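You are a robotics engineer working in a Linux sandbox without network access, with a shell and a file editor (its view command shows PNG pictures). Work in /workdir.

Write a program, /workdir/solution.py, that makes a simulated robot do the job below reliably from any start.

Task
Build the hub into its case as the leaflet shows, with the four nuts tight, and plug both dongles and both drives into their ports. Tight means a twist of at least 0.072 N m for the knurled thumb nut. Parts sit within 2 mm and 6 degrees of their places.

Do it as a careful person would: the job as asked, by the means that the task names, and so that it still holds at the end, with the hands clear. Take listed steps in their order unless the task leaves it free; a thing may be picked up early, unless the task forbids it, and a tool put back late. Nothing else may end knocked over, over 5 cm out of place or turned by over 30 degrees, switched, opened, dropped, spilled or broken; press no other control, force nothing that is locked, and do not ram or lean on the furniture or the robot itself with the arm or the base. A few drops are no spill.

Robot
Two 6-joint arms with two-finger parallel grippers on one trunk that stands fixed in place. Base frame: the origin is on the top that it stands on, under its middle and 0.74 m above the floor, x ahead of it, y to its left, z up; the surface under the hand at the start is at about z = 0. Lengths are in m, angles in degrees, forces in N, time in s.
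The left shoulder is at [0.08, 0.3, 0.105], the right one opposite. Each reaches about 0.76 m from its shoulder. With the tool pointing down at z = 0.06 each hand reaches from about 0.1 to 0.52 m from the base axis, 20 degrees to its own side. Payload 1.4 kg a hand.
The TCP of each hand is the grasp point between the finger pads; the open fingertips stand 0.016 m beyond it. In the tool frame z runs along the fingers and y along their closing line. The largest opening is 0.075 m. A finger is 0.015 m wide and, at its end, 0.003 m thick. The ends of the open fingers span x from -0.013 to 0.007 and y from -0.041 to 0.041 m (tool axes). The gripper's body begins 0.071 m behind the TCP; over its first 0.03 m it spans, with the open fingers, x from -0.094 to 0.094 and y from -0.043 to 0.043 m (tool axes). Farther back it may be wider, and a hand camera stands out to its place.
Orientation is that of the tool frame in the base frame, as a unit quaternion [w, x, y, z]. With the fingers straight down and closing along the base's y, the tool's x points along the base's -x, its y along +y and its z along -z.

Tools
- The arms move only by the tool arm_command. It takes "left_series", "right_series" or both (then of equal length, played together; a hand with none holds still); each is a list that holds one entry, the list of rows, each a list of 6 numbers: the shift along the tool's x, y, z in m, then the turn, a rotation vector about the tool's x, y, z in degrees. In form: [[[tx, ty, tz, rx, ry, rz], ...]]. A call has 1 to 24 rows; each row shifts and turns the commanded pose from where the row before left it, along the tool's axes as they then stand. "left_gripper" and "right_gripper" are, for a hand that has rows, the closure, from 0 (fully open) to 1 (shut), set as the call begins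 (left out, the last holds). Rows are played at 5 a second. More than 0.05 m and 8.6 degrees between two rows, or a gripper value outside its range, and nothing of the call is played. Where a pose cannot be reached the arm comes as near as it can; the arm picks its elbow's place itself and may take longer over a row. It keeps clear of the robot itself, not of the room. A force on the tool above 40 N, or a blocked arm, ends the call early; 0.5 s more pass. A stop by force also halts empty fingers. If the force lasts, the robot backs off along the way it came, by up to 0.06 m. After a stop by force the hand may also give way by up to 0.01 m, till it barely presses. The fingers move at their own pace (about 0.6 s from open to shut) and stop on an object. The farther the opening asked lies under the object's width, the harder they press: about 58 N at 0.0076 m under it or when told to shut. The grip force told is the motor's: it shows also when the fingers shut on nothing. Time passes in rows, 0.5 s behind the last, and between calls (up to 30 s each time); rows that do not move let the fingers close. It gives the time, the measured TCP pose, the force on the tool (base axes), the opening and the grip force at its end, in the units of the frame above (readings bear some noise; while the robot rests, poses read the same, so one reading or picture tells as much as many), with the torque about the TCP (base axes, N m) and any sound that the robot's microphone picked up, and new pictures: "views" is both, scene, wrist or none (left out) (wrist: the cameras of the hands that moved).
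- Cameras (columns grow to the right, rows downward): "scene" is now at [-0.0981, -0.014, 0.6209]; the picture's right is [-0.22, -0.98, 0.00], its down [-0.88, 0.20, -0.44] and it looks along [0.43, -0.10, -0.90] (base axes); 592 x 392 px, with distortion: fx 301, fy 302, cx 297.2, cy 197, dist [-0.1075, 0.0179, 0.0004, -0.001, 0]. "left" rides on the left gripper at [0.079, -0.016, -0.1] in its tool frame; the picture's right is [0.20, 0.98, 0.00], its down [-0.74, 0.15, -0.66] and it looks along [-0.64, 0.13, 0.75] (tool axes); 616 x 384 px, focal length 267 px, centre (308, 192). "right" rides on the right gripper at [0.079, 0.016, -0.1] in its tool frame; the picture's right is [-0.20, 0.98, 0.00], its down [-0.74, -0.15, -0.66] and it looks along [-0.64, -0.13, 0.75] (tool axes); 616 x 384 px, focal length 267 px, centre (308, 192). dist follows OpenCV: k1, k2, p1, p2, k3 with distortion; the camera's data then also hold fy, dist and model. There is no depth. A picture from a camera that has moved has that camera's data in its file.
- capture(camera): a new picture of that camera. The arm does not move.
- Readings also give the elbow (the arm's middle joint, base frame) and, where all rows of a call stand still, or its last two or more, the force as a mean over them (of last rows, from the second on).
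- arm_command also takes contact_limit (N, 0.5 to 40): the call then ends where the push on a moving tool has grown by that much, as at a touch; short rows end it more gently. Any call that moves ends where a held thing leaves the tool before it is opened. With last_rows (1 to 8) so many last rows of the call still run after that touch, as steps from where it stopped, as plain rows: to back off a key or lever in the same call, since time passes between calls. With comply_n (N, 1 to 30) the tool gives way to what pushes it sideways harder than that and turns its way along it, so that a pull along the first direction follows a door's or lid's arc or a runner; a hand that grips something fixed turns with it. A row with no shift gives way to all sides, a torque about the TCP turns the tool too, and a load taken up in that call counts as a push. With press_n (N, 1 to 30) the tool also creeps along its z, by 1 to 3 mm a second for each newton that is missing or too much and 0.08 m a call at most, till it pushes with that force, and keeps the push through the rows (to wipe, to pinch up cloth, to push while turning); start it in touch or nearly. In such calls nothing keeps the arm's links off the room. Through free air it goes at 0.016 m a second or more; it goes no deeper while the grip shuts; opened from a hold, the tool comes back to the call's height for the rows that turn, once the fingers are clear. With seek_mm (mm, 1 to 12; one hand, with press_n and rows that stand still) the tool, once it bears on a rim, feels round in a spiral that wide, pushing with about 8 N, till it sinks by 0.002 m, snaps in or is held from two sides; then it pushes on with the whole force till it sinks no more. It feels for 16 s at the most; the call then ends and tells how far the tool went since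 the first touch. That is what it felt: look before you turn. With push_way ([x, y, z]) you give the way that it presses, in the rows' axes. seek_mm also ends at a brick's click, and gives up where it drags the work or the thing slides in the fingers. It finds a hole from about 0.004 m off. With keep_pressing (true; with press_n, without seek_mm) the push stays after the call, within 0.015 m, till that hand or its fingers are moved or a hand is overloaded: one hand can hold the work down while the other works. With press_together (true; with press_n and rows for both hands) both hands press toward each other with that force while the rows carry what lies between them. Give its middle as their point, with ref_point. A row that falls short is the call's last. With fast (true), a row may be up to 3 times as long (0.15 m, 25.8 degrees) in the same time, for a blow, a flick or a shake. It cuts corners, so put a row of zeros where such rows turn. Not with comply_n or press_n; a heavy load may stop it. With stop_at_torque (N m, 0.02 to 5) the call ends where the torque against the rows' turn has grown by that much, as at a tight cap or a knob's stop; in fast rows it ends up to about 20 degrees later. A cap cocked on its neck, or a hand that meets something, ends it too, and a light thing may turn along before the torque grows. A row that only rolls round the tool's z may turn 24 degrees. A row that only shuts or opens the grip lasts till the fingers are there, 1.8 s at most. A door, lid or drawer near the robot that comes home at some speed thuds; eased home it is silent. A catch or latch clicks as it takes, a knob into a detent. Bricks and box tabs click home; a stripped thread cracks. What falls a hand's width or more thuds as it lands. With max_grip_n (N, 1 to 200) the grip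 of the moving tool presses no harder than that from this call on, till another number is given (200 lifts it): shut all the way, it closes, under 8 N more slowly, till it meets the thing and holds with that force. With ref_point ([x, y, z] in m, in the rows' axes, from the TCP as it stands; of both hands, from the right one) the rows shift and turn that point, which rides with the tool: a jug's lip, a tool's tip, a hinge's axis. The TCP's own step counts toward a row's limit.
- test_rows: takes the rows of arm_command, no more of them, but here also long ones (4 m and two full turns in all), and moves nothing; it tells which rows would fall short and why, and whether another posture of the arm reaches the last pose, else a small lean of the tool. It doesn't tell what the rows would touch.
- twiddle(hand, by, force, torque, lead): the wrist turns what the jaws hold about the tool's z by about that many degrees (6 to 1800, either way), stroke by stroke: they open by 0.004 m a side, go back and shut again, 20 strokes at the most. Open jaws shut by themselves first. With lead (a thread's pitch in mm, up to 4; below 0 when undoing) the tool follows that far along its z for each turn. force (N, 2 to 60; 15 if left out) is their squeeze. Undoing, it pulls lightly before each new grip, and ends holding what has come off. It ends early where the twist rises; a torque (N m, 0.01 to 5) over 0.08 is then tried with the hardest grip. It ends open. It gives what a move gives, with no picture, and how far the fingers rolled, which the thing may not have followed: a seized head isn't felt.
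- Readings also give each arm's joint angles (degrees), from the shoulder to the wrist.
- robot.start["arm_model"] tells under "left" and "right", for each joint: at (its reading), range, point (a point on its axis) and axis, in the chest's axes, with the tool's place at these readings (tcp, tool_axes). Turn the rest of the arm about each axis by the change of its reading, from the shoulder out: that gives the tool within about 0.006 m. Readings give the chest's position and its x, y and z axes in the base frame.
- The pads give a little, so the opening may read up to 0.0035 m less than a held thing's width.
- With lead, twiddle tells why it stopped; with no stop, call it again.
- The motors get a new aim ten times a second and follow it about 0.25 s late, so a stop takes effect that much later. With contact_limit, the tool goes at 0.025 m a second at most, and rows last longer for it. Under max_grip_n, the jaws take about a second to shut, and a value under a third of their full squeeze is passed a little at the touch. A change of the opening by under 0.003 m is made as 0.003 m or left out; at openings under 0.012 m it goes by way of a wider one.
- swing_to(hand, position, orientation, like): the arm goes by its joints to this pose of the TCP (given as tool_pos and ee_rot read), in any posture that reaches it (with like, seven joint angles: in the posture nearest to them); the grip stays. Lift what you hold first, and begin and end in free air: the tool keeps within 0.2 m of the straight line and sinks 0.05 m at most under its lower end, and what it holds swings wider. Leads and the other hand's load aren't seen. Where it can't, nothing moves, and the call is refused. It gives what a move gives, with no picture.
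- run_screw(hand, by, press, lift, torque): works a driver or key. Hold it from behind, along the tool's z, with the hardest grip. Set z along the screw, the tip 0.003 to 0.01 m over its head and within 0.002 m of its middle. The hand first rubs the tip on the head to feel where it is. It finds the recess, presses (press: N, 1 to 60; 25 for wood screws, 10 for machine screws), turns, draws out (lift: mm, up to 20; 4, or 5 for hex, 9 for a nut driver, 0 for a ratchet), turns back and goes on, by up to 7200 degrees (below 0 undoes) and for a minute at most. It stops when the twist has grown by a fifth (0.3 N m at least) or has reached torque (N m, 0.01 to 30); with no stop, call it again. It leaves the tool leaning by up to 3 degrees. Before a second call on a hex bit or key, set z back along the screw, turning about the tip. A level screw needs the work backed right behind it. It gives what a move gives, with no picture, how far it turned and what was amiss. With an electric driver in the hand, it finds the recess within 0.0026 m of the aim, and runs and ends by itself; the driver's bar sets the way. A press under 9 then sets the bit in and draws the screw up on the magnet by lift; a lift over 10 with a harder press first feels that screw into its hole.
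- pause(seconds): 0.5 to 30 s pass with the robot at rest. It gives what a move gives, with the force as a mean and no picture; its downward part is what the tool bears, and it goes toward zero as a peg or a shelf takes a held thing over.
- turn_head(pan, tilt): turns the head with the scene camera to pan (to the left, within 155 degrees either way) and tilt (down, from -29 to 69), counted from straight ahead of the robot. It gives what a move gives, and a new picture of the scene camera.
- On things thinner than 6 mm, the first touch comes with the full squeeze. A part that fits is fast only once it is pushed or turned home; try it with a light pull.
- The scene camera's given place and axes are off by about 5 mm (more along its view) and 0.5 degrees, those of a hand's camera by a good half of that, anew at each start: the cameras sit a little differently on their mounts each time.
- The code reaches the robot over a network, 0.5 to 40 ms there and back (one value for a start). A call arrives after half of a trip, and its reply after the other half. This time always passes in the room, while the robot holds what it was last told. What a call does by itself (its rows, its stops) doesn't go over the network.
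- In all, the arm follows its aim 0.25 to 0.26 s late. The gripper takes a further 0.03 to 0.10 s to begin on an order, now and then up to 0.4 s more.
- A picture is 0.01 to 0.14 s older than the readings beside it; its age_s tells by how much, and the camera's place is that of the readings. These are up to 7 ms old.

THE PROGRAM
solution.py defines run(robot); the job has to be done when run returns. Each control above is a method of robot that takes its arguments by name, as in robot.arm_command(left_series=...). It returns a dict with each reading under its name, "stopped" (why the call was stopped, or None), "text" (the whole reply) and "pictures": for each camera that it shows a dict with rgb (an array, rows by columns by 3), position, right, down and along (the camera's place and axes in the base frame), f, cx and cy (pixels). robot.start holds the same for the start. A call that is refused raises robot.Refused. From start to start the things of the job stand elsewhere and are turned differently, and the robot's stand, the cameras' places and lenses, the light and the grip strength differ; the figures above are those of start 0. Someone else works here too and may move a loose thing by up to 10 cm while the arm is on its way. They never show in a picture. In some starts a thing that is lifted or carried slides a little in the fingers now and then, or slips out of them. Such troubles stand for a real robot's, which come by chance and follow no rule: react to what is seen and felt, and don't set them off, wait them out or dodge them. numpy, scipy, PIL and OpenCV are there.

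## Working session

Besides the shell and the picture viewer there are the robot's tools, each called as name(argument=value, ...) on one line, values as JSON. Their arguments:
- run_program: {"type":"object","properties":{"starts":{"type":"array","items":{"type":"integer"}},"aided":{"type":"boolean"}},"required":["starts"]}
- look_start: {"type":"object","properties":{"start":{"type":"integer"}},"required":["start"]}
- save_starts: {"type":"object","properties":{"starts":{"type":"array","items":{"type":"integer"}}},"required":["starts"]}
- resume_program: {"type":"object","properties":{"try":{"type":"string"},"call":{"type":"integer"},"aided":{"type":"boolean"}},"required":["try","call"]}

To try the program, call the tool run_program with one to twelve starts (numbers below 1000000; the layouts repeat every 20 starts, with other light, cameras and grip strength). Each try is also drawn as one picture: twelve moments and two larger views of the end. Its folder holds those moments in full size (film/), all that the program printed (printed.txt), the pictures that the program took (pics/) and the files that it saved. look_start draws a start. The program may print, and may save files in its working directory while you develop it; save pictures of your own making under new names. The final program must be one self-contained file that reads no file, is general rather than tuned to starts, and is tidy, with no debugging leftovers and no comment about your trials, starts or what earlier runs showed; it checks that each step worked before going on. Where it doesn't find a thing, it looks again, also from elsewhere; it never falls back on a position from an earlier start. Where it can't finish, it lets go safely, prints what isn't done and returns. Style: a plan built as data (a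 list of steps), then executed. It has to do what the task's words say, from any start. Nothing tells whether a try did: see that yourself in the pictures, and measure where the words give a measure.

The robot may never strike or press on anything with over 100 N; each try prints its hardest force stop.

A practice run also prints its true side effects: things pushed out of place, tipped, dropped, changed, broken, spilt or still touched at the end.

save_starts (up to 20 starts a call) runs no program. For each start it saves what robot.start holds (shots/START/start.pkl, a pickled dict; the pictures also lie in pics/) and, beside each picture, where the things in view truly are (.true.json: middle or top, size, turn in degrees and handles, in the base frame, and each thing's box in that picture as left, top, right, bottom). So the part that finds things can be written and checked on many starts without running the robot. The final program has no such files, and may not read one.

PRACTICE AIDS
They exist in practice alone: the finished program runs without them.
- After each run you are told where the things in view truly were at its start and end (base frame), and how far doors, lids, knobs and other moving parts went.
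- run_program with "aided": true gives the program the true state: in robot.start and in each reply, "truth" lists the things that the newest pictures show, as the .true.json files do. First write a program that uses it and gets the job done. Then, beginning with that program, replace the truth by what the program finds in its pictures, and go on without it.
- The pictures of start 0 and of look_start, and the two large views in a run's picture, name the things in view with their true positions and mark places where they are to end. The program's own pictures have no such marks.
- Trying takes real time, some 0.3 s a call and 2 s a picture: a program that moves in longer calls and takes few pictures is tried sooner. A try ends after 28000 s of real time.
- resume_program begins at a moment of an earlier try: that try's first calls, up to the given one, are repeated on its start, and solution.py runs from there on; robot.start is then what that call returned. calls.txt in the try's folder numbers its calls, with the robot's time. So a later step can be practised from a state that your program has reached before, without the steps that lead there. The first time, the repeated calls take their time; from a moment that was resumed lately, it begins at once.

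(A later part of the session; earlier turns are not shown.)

```bash
cd /workdir; ls; ls runs | tail -15; wc -l src/*; cat dev/g.sh
```

```text
__pycache__
dev
old
pics
runs
shots
solution.py
src
start0
030_start39
031_start11
031_start13
031_start19
031_start2
032_start22
032_start23
032_start26
032_start27
032_start29
032_start31
032_start32
032_start33
032_start36
032_start39
   92 src/00_head.py
   72 src/10_solids.py
  101 src/20_kit.py
  238 src/30_view.py
  298 src/40_arm.py
  184 src/50_bench.py
  160 src/60_moves.py
  141 src/65_find.py
  360 src/70_skills.py
   31 src/90_run.py
 1677 total
#!/bin/bash
# g.sh run start from to [pattern] [width]
f=$(ls -d /workdir/runs/$(printf %03d $1)_start$2)/log.txt
awk -v a=$3 -v b=$4 '{n=substr($1,2)+0; if ($1 ~ /^\[[0-9]+\]$/) c=n; if (c>=a && c<=b) print}' $f | grep -E "${5:-.}" | sed 's/  */ /g; s/\[ /[/g; s/ \]/]/g' | cut -c1-${6:-170}
```

```bash
cd /workdir; cat src/00_head.py src/10_solids.py src/20_kit.py
```

```text
import contextlib
import copy
import functools
import itertools

import cv2
import numpy as np
from scipy.spatial import ConvexHull
from scipy.spatial.transform import Rotation

# Lengths are in mm and angles in degrees, except in the calls to the robot. The world frame lies on the
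# table under the middle of the kit's board, with x away from the robot, y to the left and z up.


class Trouble(Exception):
    """A step did not go as planned."""


# ---------------------------------------------------------------- poses

UP = np.array([0.0, 0.0, 1.0])
SIGNS = (-1, 1)


def frame(rot=np.eye(3), pos=(0, 0, 0)):
    """A pose as a 4 x 4 matrix; like most helpers here it also works on stacks."""
    pose = np.zeros(np.broadcast_shapes(np.shape(rot)[:-2], np.shape(pos)[:-1]) + (4, 4))
    pose[..., :3, :3], pose[..., :3, 3], pose[..., 3, 3] = rot, pos, 1
    return pose


def triple(x, y, z):
    return np.stack(np.broadcast_arrays(x, y, z), -1).astype(float)


def turn(vector):
    vector = np.array(vector, float)
    return Rotation.from_rotvec(vector.reshape(-1, 3), degrees=True).as_matrix().reshape(vector.shape + (3,))


def shift(x=0.0, y=0.0, z=0.0):
    return frame(pos=triple(x, y, z))


def spin(x=0.0, y=0.0, z=0.0):
    return frame(turn(triple(x, y, z)))


def inv(pose):
    back = np.swapaxes(pose[..., :3, :3], -1, -2)
    return frame(back, -(back @ pose[..., :3, 3:])[..., 0])


def apply(pose, points):
    """The points as the pose places them (for a stack of poses: one set for each)."""
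    points = np.asarray(points, float)
    return points @ np.swapaxes(pose[..., :3, :3], -1, -2) + (pose[..., :3, 3] if points.ndim == 1 else pose[..., None, :3, 3])


def twist(change):
    """The pose for three shifts and a rotation vector."""
    change = np.asarray(change, float)
    return frame(turn(change[..., 3:]), change[..., :3])


def twist_of(pose):
    return np.concatenate([pose[..., :3, 3], Rotation.from_matrix(pose[..., :3, :3]).as_rotvec(degrees=True)], -1)


def unit(vector):
    return vector / (np.linalg.norm(vector, axis=-1, keepdims=True) + 1e-12)


def heading(vector):
    return np.degrees(np.arctan2(vector[..., 1], vector[..., 0]))


def angle_about(axis, first, second):
    """The turn about the axis that brings the first vector nearest to the second."""
    level = (first * second).sum(-1) - (first * axis).sum(-1) * (second * axis).sum(-1)
    return np.degrees(np.arctan2((np.cross(first, second) * axis).sum(-1), level))


def lean_of(pose):
    return np.degrees(np.arccos(np.clip(pose[..., 2, 2], -1, 1)))


def grid(*values):
    """Every combination of the values, as one flat array for each."""
    return [column.ravel() for column in np.meshgrid(*values, indexing='ij')]


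# ---------------------------------------------------------------- shapes


class Solid:
    """A convex piece of one colour. A piece that is not `sharp` only hides others and takes up room."""

    def __init__(self, points, colour, top=None, bottom=None, sharp=True):
        points = np.asarray(points, float)
        hull = ConvexHull(points)
        planes, face = np.unique(np.round(hull.equations, 6) + 0.0, axis=0, return_inverse=True)
        self.points, self.planes, self.sharp = points[hull.vertices], planes, sharp
        self.colours = np.tile(np.array(colour, float), (len(planes), 1))
        for way, paint in ((1, top), (-1, bottom)):
            if paint is not None:
                self.colours[way * planes[:, 2] > 0.99] = paint
        edges = np.array([(*np.delete(hull.simplices[i], k), face[i], face[j])
                          for i, beside in enumerate(hull.neighbors) for k, j in enumerate(beside) if face[i] < face[j]])
        self.ends, self.sides = points[edges[:, :2]], edges[:, 2:]
        self.painted = np.any(self.colours[self.sides[:, 0]] != self.colours[self.sides[:, 1]], axis=1)

    def cast(self, origin, rays):
        """Depth at which each ray enters (inf for a miss), and the colour there."""
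        height = self.planes[:, :3] @ origin + self.planes[:, 3]
        slope = rays @ self.planes[:, :3].T
        slope[slope == 0] = 1e-12
        depth = -height / slope
        enter = np.where(slope < 0, depth, -np.inf)
        face, near = enter.argmax(1), enter.max(1)
        far = np.where(slope > 0, depth, np.inf).min(1)
        return np.where((near < far) & (near > 0), near, np.inf), self.colours[face]

    def moved(self, pose):
        other = copy.copy(self)
        other.points, other.ends, other.planes = apply(pose, self.points), apply(pose, self.ends), self.planes @ inv(pose)
        return other

    def dotted(self, spacing):
        """Points along all edges."""
        points = np.vstack([np.linspace(a, b, int(np.linalg.norm(b - a) / spacing) + 2) for a, b in self.ends])
        return points[np.unique(np.round(points / spacing * 2), axis=0, return_index=True)[1]]


def prism(outline, low, high, colour, **style):
    return Solid([(x, y, z) for x, y in outline for z in (low, high)], colour, **style)


def box(xs, ys, zs, colour, **style):
    return Solid(list(itertools.product(xs, ys, zs)), colour, **style)


def soft_box(xs, ys, zs, radius, colour):
    """A box whose edges are rounded off."""
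    corners, middle = np.array(list(itertools.product(xs, ys, zs)), float), np.mean([xs, ys, zs], 1)
    return Solid([corner + np.sign(middle - corner) * 0.62 * radius * inset for corner in corners for inset in 1 - np.eye(3)], colour)


def ring(radius, x=0.0, y=0.0, count=24):
    angles = np.arange(count) * 2 * np.pi / count
    return np.c_[x + radius * np.cos(angles), y + radius * np.sin(angles)]


def rounded(half, radius):
    return np.vstack([ring(radius, x, y, 16) for x, y in itertools.product((radius - half, half - radius), repeat=2)])


class Body:
    """Solids that move together, with their pose in the world or, if `held`, in the tool frame."""

    def __init__(self, solids, pose=np.eye(4), held=False):
        self.solids, self.pose, self.held = solids, pose, held


# ---------------------------------------------------------------- the kit

GREEN, WOOD, TABLE, WHITE = (88, 128, 100), (140, 105, 65), (165, 155, 138), (165, 165, 158)
BLACK, AMBER, STEEL, GLASS = (44, 44, 48), (185, 125, 25), (160, 160, 160), (78, 112, 132)
RED, BLUE, BRASS, IVORY = (165, 42, 36), (30, 60, 140), (170, 130, 45), (225, 222, 205)
QUADRANTS = list(itertools.product(SIGNS, SIGNS))
BOARD = np.array([150.0, 220.0])    # half its size
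MAT = 10.2                          # height of its top
CASE = shift(-10, 0, 31.5)          # the middle of the case bottom's top face, in its nest
POSTS = [(23.4 * a, 23.4 * b) for a, b in QUADRANTS]
POST_TIP = 28.5                     # over the case bottom


class Kind:
    """A sort of part: its shape about the point where it is gripped, and how it may be gripped.

    `widths` are its sizes along the axes on which the fingers may close. The fingertips go `depth` under that point,
    and the jaws are told to close to `squeeze` under its width. `rests` are the leans of its z axis at which it stays.
    """

    def __init__(self, name, colour, solids, widths, depth, squeeze, rests=(0,)):
        self.name, self.colour, self.widths, self.depth, self.squeeze = name, colour, widths, depth, squeeze
        self.solids = self.dim = self.shaded = self.lying = solids  # as it looks upright, under the hand, in it, and on its side
        self.points = np.vstack([solid.dotted(5) for solid in solids] + [solid.points for solid in solids])
        self.radius = np.linalg.norm(self.points, axis=1).max()
        self.rests, self.heights = np.array(rests), -apply(spin(x=rests), self.points)[..., 2].min(1)
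        self.is_round, self.flips, self.front = len(rests) > 1, len(rests) == 2, None


def tube(name, length, sections, dark, light, depth, squeeze, rests):
    """A round part with a bore, from sections of (radius, bottom, top)."""
    def solids(side, end):
        return ([prism(ring(radius), low, high, side, top=end, bottom=end) for radius, low, high in sections]
                + [prism(ring(1.5, count=12), -length / 2 - 0.05, length / 2 + 0.05, np.multiply(end, 0.35))])
    kind = Kind(name, light, solids(dark, light), {0: 2 * sections[0][0], 2: length}, depth, squeeze, rests)
    kind.dim, kind.shaded, kind.lying = solids(dark, dark), solids(dark, np.multiply(light, 0.45)), solids(light, dark)
    return kind


def plug(name, length, width, colour):
    """A USB plug along x with a label on its back, gripped 8 mm from its rear end."""
    front = length - 8
    solids = [soft_box((-8, front), (-width / 2, width / 2), (-3.5, 3.5), 1.5, colour),
              box((-4, -0.6), (-2.6, 2.6), (3.45, 3.55), STEEL), box((front, front + 12), (-6, 6), (2.05, 2.25), STEEL),
              box((front, front + 11.9), (-5.9, 5.9), (-2.25, 2.05), STEEL, sharp=False)]
    kind = Kind(name, colour, solids, {1: width}, 3.5, 9)
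    kind.front = front
    return kind


SHORT = tube('short spacer', 8, [(3.75, -4, 4)], (125, 32, 28), RED, 2.0, 2.8, (0, 90))
LONG = tube('long spacer', 12, [(3.75, -6, 6)], (140, 143, 125), IVORY, 0.0, 2.8, (0, 90))
NUT = tube('nut', 9, [(6, -1.5, 4.5), (4, -4.5, -1.5)], (120, 95, 28), BRASS, 2.0, 4, (0, 56.3, 90, 180))
HUB = Kind('hub', AMBER,
           [prism(rounded(27, 2.5), -0.8, 0.8, AMBER), box((-27, -18), (-4, 4), (0.8, 4.8), AMBER, top=STEEL, sharp=False),
            box((-20, 20), (-12, 12), (0.8, 6), AMBER, sharp=False)]
           + [box((11.85 * a - 6.8, 11.85 * a + 6.8), (13 * b, 27 * b), (0.8, 6.5), AMBER, top=STEEL) for a, b in QUADRANTS],
           {0: 54, 1: 54}, 4.5, 4)
COVER = Kind('cover', GLASS, [prism(rounded(29, 3), -1.5, 1.5, GLASS)], {0: 58, 1: 58}, 4.5, 4)
DONGLE = plug('dongle', 20, 14.8, BLACK)
RED_DRIVE = plug('red drive', 44, 15.9, RED)
BLUE_DRIVE = plug('blue drive', 44, 15.9, BLUE)

# The parts for which the board has a stand, and how they lie there.
STANDS = ([(SHORT, shift(-115, y, 19)) for y in (-141, -105, 105, 141)]
          + [(HUB, shift(0, 135, 24.8)), (COVER, shift(0, -135, 25.5))]
          + [(kind, shift(82 - kind.front, y, 22.5))
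             for kind, y in ((DONGLE, 110), (DONGLE, -110), (BLUE_DRIVE, 155), (RED_DRIVE, -155))])


class Part(Body):
    def __init__(self, kind, pose):
        super().__init__(kind.lying if abs(pose[2, 2]) < 0.3 else kind.solids, pose)
        self.kind = kind

    def hold(self, pose):
        self.pose, self.held, self.solids = pose, True, self.kind.shaded


def make_board():
    """The board with its nest, pegs and stands."""
    slab = [(a * (BOARD[0] - inset), b * (BOARD[1] - inset), z) for a, b in QUADRANTS for inset, z in ((2.5, MAT - 0.05), (0, 7), (0, 0))]
    solids = [box((-147.5, 147.5), (-217.4, 217.4), (MAT - 0.05, MAT), GREEN), Solid(slab, WOOD, sharp=False),
              box((-45.8, 25.8), (-35.8, 35.8), (MAT, 25.9), WHITE),
              box((-16.7, 16.7), (118.3, 151.7), (MAT, 24), WHITE), box((-16.7, 16.7), (-151, -119), (MAT, 24), WHITE)]
    for a, b in QUADRANTS:
        solids.append(box((-10 + 18.3 * a, -10 + 35.8 * a), (31.6 * b, 35.8 * b), (25.9, 29.8), WHITE))
        solids.append(box((-10 + 31.6 * a, -10 + 35.8 * a), (18.3 * b, 31.3 * b), (25.9, 29.8), WHITE))
        for x in (-115, -72):
            solids.append(prism(ring(3.3, x, b * (123 + 18 * a), 16), MAT, 15, WHITE))
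    for b in SIGNS:
        solids += [box((x, 80.8), (b * y - 4.9, b * y + 4.9), (MAT, 19), WHITE) for x, y in ((39.2, 155), (63.4, 110))]
    return Body(solids)


def make_case():
    posts = [Solid([(*point, z) for radius, z in ((1.5, 0), (1.5, POST_TIP - 2), (0.5, POST_TIP)) for point in ring(radius, x, y, 12)],
                   (130, 135, 130), sharp=False) for x, y in POSTS]
    return Body([prism(rounded(31, 3), -5.5, 0, BLACK)] + posts, CASE)
```

```bash
cd /workdir; cat src/70_skills.py
```

```text
# ---------------------------------------------------------------- handling parts


class Handler(Finder):
    """Takes parts, carries them and lays them down."""

    def check_load(self, arm, view, touching=None):
        """Corrects how the part sits in the jaws. Along `touching` (world axes) its place is known from a touch."""
        part, spreads = arm.load, [np.diag([0.4, 0.15, 0.4, 0, 1, 0]), np.diag([2, 0.2, 2, 0, 6, 0])]
        if touching is not None:
            way = touching @ arm.pose[:3, :3]
            for spread in spreads:
                spread[:3, 0], spread[:3, 2] = 3 * spread[0, 0] * unit(np.cross((0, 1, 0), way)), 0.2 * way
        fits = []
        for spread in spreads:
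            fits.append(Fit(view, view.bodies, [part], {part: along_axes(part.pose, spread)}, search=(1.5, 1), spacing=1.5))
            fits[-1].undo()
        fit = fits[int(fits[1].share > fits[0].share + 0.15)]
        fit.put(fit.values * (fit.share > 0.3))
        return fit

    def pick(self, move):
        arm, part = move.arm, move.part
        rise = apply(part.pose, part.kind.points)[:, 2].max() - lowest(part.pose @ move.grasp, FINGER_POINTS) + 3
        self.travel(arm, arm.eased(shift(z=[rise + 5]) @ part.pose @ move.grasp)[0], width=move.width + 2 * GAP)
        fit = locate(self.look(arm), part, (3, 3, 0, 0, 0, 9), [part.kind.dim])
        if not fit.holds and len(fit.good) > 15:
            self.lose(part, part.pose[:3, 3])
            raise Trouble(f'the {part.kind.name} is not where it was')
        goal = part.pose @ move.grasp
        arm.settle(arm.eased(shift(z=[rise]) @ goal)[0], within=1.5)
        arm.settle(goal, within=1.0)
        arm.grip(move.width - part.kind.squeeze)
        if arm.squeeze < 6 or not move.width - 4.5 < arm.width < np.ptp(apply(inv(move.grasp), part.kind.points)[:, 1]) + 1:
            self.lose(part, part.pose[:3, 3])
            raise Trouble(f'the jaws did not close on the {part.kind.name}')
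        self.loose.remove(part)
        part.hold(inv(move.grasp))
        arm.load = part
        # Pressed on its support, the part is at a known height, and so one picture tells how it sits in the jaws.
        arm.follow([shift(z=-3) @ goal] * 2, pace=2)
        view = self.look(arm, strained=True)
        part.pose = twist(twist_of(arm.mount @ inv(view.pose) @ goal) * (1, 0, 1, 0, 1, 0)) @ part.pose
        self.check_load(arm, view, touching=UP)
        arm.follow(arm.eased(shift(z=[6, 16]) @ goal), pace=4)

    def let_go(self, arm):
        arm.load = None
        arm.grip(arm.width + 2 * GAP)

    def rise(self, arm):
        arm.follow(arm.eased(shift(z=[7, 14, 20]) @ arm.pose), pace=7)

    def put_down(self, move):
        arm, kind = move.arm, move.part.kind
        goal = move.goal @ move.grasp
        self.travel(arm, arm.eased(shift(z=[10]) @ goal)[0])
        self.check_load(arm, self.look(arm))
        under = min(lowest(goal @ arm.load.pose, kind.points), lowest(goal, FINGER_POINTS))
        arm.settle(shift(z=MAT + 4 - under) @ goal, within=2)
        arm.follow([shift(z=MAT - 1.5 - under) @ goal] * 2, pace=2)
        self.loose.append(at_rest(kind, arm.pose @ arm.load.pose))
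        self.let_go(arm)
        self.rise(arm)

    def free_spots(self, part):
        """Places on the mat with room for the fingers; first those that both arms reach well."""
        spots = triple(*grid(np.arange(-125, 126, 25), np.arange(-200, 201, 25), MAT))
        spots = spots[np.all(np.abs(spots[:, :2]) < BOARD - 0.6 * part.kind.radius - 15, axis=1)]
        spots = spots[self.terrain(22, without=part).room(frame(pos=spots), np.zeros((1, 3))) > -1]
        return spots[np.argsort(np.max([np.linalg.norm(spots - arm.foot, axis=1) for arm in self.arms], 0))][:40:2]

    def lay_aside(self, part, picks):
        """The move that lays a part on the mat in one of these grasps."""
        planner = Planner(self, part)
        for spot in self.free_spots(part) if picks else []:
            for move in planner.to_ground(part, spot, picks):
                return move
        raise Trouble(f'no hand can move the {part.kind.name}')

    def dislodge(self, part):
        """Gets a part out of a corner in which no proper grasp fits, and looks how it has come to lie."""
        move = self.lay_aside(part, list(Planner(self, part).picks(part, CRAMPED)))
        self.pick(move)
        self.put_down(move)
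        self.lose(self.loose[-1], move.goal[:3, 3])
        self.search()

    def fetch(self, kind, seat, way, back, liking):
        """Takes a part of this kind in a grasp that suits its seat, by way of the mat if there is none as it lies."""
        seating = CASE @ seat, back * way, liking
        for _ in range(6):
            parts = self.find(kind)
            move = best_of(Planner(self, part).to_seat(part, *seating) for part in parts)
            if move:
                self.pick(move)
                move.way = way
                return move
            moves = (Planner(self, part).stopover(part, self.free_spots(part), *seating) for part in parts)
            move = next(filter(None, moves), None)
            if move:
                self.pick(move)
                self.put_down(move)
            else:
                self.dislodge(parts[0])
        raise Trouble(f'the {kind.name} does not come to lie so that it can be taken')

    def clear_hands(self):
        """Takes the hands off whatever they touch; what they still hold is laid on the mat."""
        for arm in self.arms:
            if arm.has_lost_load:
                self.lose(arm.load, apply(arm.pose, TIP))
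                arm.load = None
        for arm in sorted(self.arms, key=lambda arm: arm.load is None):
            if not arm.parked:
                arm.relax()
                if arm.load and arm.load.kind.front:
                    arm.follow([frame(pos=-14 * (arm.pose @ arm.load.pose)[:3, 0]) @ arm.pose] * 2, pace=3)
                if not arm.load and arm.squeeze > 4 and arm.width > 2:
                    self.let_go(arm)
                self.rise(arm)
        for arm in self.arms:
            if arm.load:
                self.put_down(self.lay_aside(arm.load, [(arm, arm.width, inv(arm.load.pose)[None], np.zeros(1))]))


# ---------------------------------------------------------------- fitting parts

# How far beside the aim each further peck goes: across the jaws' closing line, and along it.
PECKS = np.vstack([np.zeros((3, 2)), ring(1.05, count=6)[[0, 3, 1, 4, 2, 5]], (0, 0), ring(2, count=10)[[0, 5, 1, 6, 4, 9, 2, 7, 3, 8]]])
STROKE = -7.5 * np.arange(30)   # the turns that a nut goes through in one grip
CONE = 1.8                      # how far a nut sinks on a post's tip before it is turned
PITCH, TURNS = 0.5, 9           # a nut's thread, and the turns within which it must get tight
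TWIST = 0.13                    # N m; a nut is turned till it takes that much more than when it runs free
SOCKET = 9.5                    # how far a plug goes in
# The rising pushes (N) on a plug, each with how far it is past the port's rim by then if it is in line.
PUSHES = [(4, 0.5), (7, 1.2), (10, 1.9), (12.5, 2.6), (15, 3.9), (17.5, 3.9), (19, 3.9)]
BRACE = 18                      # N with which the other hand holds the board down during the harder ones
ATTEMPTS = 7


def outward(tools):
    """Merit of tool poses whose camera looks away from the case's middle, and so sees the held part against the mat."""
    return 3 * np.minimum((unit(tools[:, :2, 3] - CASE[:2, 3]) * -tools[:, :2, 0]).sum(1), 0.5)


def mouth_of(kind, seat):
    """How high over its seat a part meets the tips of the posts."""
    return POST_TIP - seat[2, 3] + kind.heights[0]


def sweep(arm, poses):
    """Through how many of the poses in a row the arm can go."""
    return np.minimum.accumulate(arm.leeway(poses).min(1) > 0).sum()


class Worker(Handler):
    """Puts parts in their places."""

    def __init__(self, robot):
        super().__init__(robot)
        self.threaded, self.twists = None, []   # the move of a nut that is on its post, and its twist every 30 degrees
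        self.rim = 0.0                          # the least depth at which the plug in hand has been stopped

    def seat_of(self, move, back=0.0):
        return self.case.pose @ inv(CASE) @ frame(pos=np.multiply.outer(back, move.way)) @ move.goal

    def aim(self, move, back):
        """The tool's pose that holds the part that far back from its seat."""
        return self.seat_of(move, back) @ inv(move.part.pose)

    def line_ups(self, move, mouth):
        """Lines the part up where it begins to enter, `mouth` back from its seat, again and again with small side steps."""
        arm = move.arm
        for across, along in PECKS:
            arm.follow([self.aim(move, mouth + 5)], pace=3)
            self.check_load(arm, self.look(arm))
            jaws = arm.pose[:3, 1]
            aside = frame(pos=along * jaws + across * np.cross(move.way, jaws))
            arm.approach(aside @ self.aim(move, mouth + 3), 5 * move.way)
            say('   peck', across, along)
            yield aside
        raise Trouble(f'the {move.part.kind.name} does not go in')

    def slip_on(self, move, mouth, depth, lead=0.0):
        """Pecks at the posts with the part till it goes on. One with a `lead` goes on only that far, as a picture has to tell."""
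        arm, part = move.arm, move.part
        self.travel(arm, arm.eased(self.aim(move, [mouth + 9]))[0])
        for aside in self.line_ups(move, mouth):
            arm.follow([aside @ self.aim(move, mouth - depth)] * 2, pace=1.5)
            miss = arm.miss(self.aim(move, mouth))
            say('   pecked', miss, arm.force)
            if not lead and miss[2] > min(5.5, mouth - 2) and np.linalg.norm(miss[:2]) < 2.5:
                return
            if miss[2] < 5 and part.kind.is_round:
                view = self.look(arm, strained=True)
                self.check_load(arm, view)
                tool = view.pose @ inv(arm.mount)
                placed = tool @ part.pose
                off = (self.seat_of(move, mouth - lead) - placed)[:3, 3]
                say('   blocked', off, np.cross(unit((placed - view.pose)[:3, 3]), off))
                if lead and np.linalg.norm(np.cross(unit((placed - view.pose)[:3, 3]), off)) < 0.55:
                    part.pose = inv(tool) @ frame(pos=off) @ placed
                    return
                part.pose = inv(tool) @ shift(z=off[2] + lead - 0.3) @ placed
                self.check_load(arm, view, touching=UP)

    def stack(self, kind, seat):
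        """Slips a spacer or a plate over the posts and down to its seat."""
        mouth = mouth_of(kind, seat)
        move = self.fetch(kind, seat, UP, mouth + 4, lambda arm, tools: kind.is_round * outward(tools) - 0.08 * np.abs(tilt_of(tools) - 12))
        self.slip_on(move, mouth, min(9, mouth + 2))
        move.arm.follow([self.aim(move, -0.5)] * 2, pace=3)
        say('   down', move.arm.miss(self.aim(move, 0)), move.arm.force)
        self.let_go(move.arm)

    def stroke(self, move, height, hold):
        """Turns the nut as far as the wrist allows or till it is tight, opens the jaws, and tells whether it is tight."""
        arm, twists = move.arm, self.twists
        poses = self.seat_of(move, height) @ spin(z=STROKE) @ hold
        for last in range(4, max(sweep(arm, poses) - 1, 5), 4):
            arm.follow(poses[last - 3:last + 1])
            twists.append(arm.torque[2])
            if len(twists) > 20 and twists[-1] > np.median(twists) + TWIST:
                arm.follow([poses[last] @ inv(hold) @ spin(z=-7) @ hold])
                say('   tight', arm.torque[2], np.median(twists), np.array(twists[-12:]), len(twists))
                self.let_go(arm)
                return True
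        self.let_go(arm)
        arm.follow(shift(z=1) @ poses[last::-1])
        return False

    def screw(self, kind, seat):
        """Sets a nut on its post and turns it down, stroke by stroke, till the twist has risen enough."""
        def liking(arm, tools):
            roll = arm.sign * arm.joints_for(tools)[:, 5]
            turned = CASE @ seat @ spin(z=-60) @ inv(CASE @ seat) @ tools
            fine = (np.abs(tilt_of(tools)) < 6) & (roll > 45) & (arm.leeway(turned).min(1) > 0)
            return np.where(fine, -np.abs(tilt_of(tools)) - 0.05 * np.abs(roll - 100), -np.inf)

        mouth = mouth_of(kind, seat)
        if not self.threaded:
            move = self.fetch(kind, seat, UP, mouth + 2, liking)
            self.slip_on(move, mouth, 6, lead=CONE)
            self.threaded, self.twists, move.arm.load = move, [], None
            self.stroke(move, mouth - CONE - 2, inv(move.part.pose))
        move, arm, enough = self.threaded, self.threaded.arm, len(self.twists) + 12 * TURNS
        nut = Part(kind, self.seat_of(move, mouth))
        holds = inv(nut.pose) @ grasps(nut, *grid(YAWS, (0, 2.5, 5)))
        hold = max(holds, key=lambda hold: sweep(arm, nut.pose @ spin(z=STROKE) @ hold) - abs(tilt_of(hold)))
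        say('   hold', sweep(arm, nut.pose @ spin(z=STROKE) @ hold), tilt_of(hold), len(self.twists))
        self.travel(arm, arm.eased(self.seat_of(move, [mouth + 8]) @ hold)[0], width=move.width + 2 * GAP)
        while len(self.twists) < enough:
            height = max(mouth - CONE - PITCH * len(self.twists) / 12, 0.3)
            self.look(arm)
            arm.settle(self.seat_of(move, height) @ hold, within=1.2)
            arm.grip(move.width - 9)
            if arm.width < move.width - 4:
                self.threaded = None
                self.lose(move.part, CASE[:3, 3])
                raise Trouble('the nut has fallen off its post')
            if self.stroke(move, height, hold):
                self.threaded = None
                return
        raise Trouble('the nut does not get tight')

    def brace(self, arm):
        """Presses the board down near the edge on the arm's own side, so that a push does not slide it."""
        x, y, yaws, tilts = grid(np.arange(-120, 121, 30), (170, 200), (-30, 0, 30), (0, 15))
        tools = shift(x, y * arm.sign, MAT) @ attitude(yaws, tilts) @ frame(pos=-TIP)
        merits = Planner(self, None).rate(arm, shift(z=2) @ tools, 20) + 0.05 * y - 0.01 * np.abs(x)
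        arm.parked, goal = False, tools[merits.argmax()]
        self.fly(arm, shift(z=15) @ goal, width=0)
        arm.follow([shift(z=-2) @ goal] * 2, pace=2.5)
        arm.press(goal, -BRACE * UP)

    def push_home(self, move, aside):
        """Pushes a plug ever harder while it gives, till it snaps home. A share of the push goes down, so that the case does not tip."""
        arm, mouth = move.arm, self.aim(move, SOCKET)
        arm.follow([aside @ self.aim(move, SOCKET - 3)] * 2, pace=1.5)
        depth, depths = arm.miss(mouth) @ move.way, []
        for force, least in PUSHES:
            if force > 8 and not arm.mate.push.any():
                self.brace(arm.mate)
            arm.press(aside @ self.aim(move, max(SOCKET - depth - 2, 2)), -force * (move.way + 0.17 * UP))
            depth = arm.miss(mouth) @ move.way
            depths.append(depth)
            self.rim = min(self.rim, depth)
            if 'snap' in arm.heard or depth < self.rim + least or np.linalg.norm(arm.miss(mouth) - depth * move.way) > 3.2:
                break
        say('   pushed', np.array(depths), twist_of(inv(self.seat_of(move, SOCKET)) @ arm.pose @ move.part.pose), arm.heard)

    def plug_in(self, kind, seat):
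        """Pushes a plug into its port with the hand on that side, while the other one holds the board."""
        def liking(arm, tools):
            return -0.03 * np.abs(tilt_of(tools) - 25) - (0 if arm.sign * seat[1, 3] > 0 else np.inf)

        move = self.fetch(kind, seat, -seat[:3, 0], SOCKET + 9, liking)
        arm, move.arm.heard, self.rim = move.arm, '', 0.3
        self.travel(arm, self.aim(move, SOCKET + 9))
        for aside in self.line_ups(move, SOCKET):
            with contextlib.suppress(Trouble):
                self.push_home(move, aside)
            for each in (arm, arm.mate):
                each.unsettle(1.0 * (not arm.mate.parked))
                if each.push.any():
                    each.relax()
            if 'snap' in arm.heard:
                break
            arm.follow([frame(pos=move.way * (arm.miss(self.aim(move, SOCKET + 3)) @ move.way)) @ arm.pose] * 2, pace=2.5)
        self.let_go(arm)

    def confirm(self, kind, seat):
        """Tells by pictures whether a part is at its seat; if so, it counts to the case from then on."""
        place = (CASE @ seat)[:3, 3]
        nearest = min(self.arms, key=lambda arm: np.linalg.norm(apply(arm.pose, TIP) - place))
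        for view in itertools.chain([self.look(nearest)], self.tour(place[None], np.ones(1), 4)):
            part = Part(kind, self.case.pose @ seat)
            fit = locate(view, part, (0.3, 2, 0.5, 0, 0, 0) if kind.front else (0.4, 0.4, 2, 0, 0, 1), [kind.dim])
            off = np.linalg.norm((part.pose - self.case.pose @ seat)[:3, 3])
            say('   confirm', fit.share, len(fit.good), (part.pose - self.case.pose @ seat)[:3, 3])
            if fit.holds and off < 2:
                self.case.solids = self.case.solids + [solid.moved(seat) for solid in kind.solids]
                return True
        self.lose(part, place)
        return False

    def carry_out(self, skill, kind, seat):
        """Does one step of the plan, and begins again from where things are if something goes wrong."""
        self.failed, fitted, trouble = [], False, None
        for _ in range(ATTEMPTS):
            try:
                if trouble and not fitted:
                    self.clear_hands()
                    self.search()
                if not fitted:
                    getattr(self, skill)(kind, seat)
                    fitted = True
                self.clear_hands()
                if self.confirm(kind, seat):
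                    return
                fitted, trouble = False, Trouble(f'the {kind.name} is not at its seat')
            except Trouble as latest:
                trouble = latest
                self.failed.append(self.attempted)
            say('RETRY', trouble)
        raise trouble

    def prepare(self):
        for arm in self.arms:
            self.get_bearings(arm)
        self.search()

    def finish(self):
        """Leaves the hands empty and clear of the work, as far as they can move."""
        for action in [self.clear_hands] + [functools.partial(self.park, arm) for arm in self.arms]:
            try:
                action()
            except (Trouble, self.robot.Refused) as trouble:
                print(f'While clearing the hands: {trouble}.')
```

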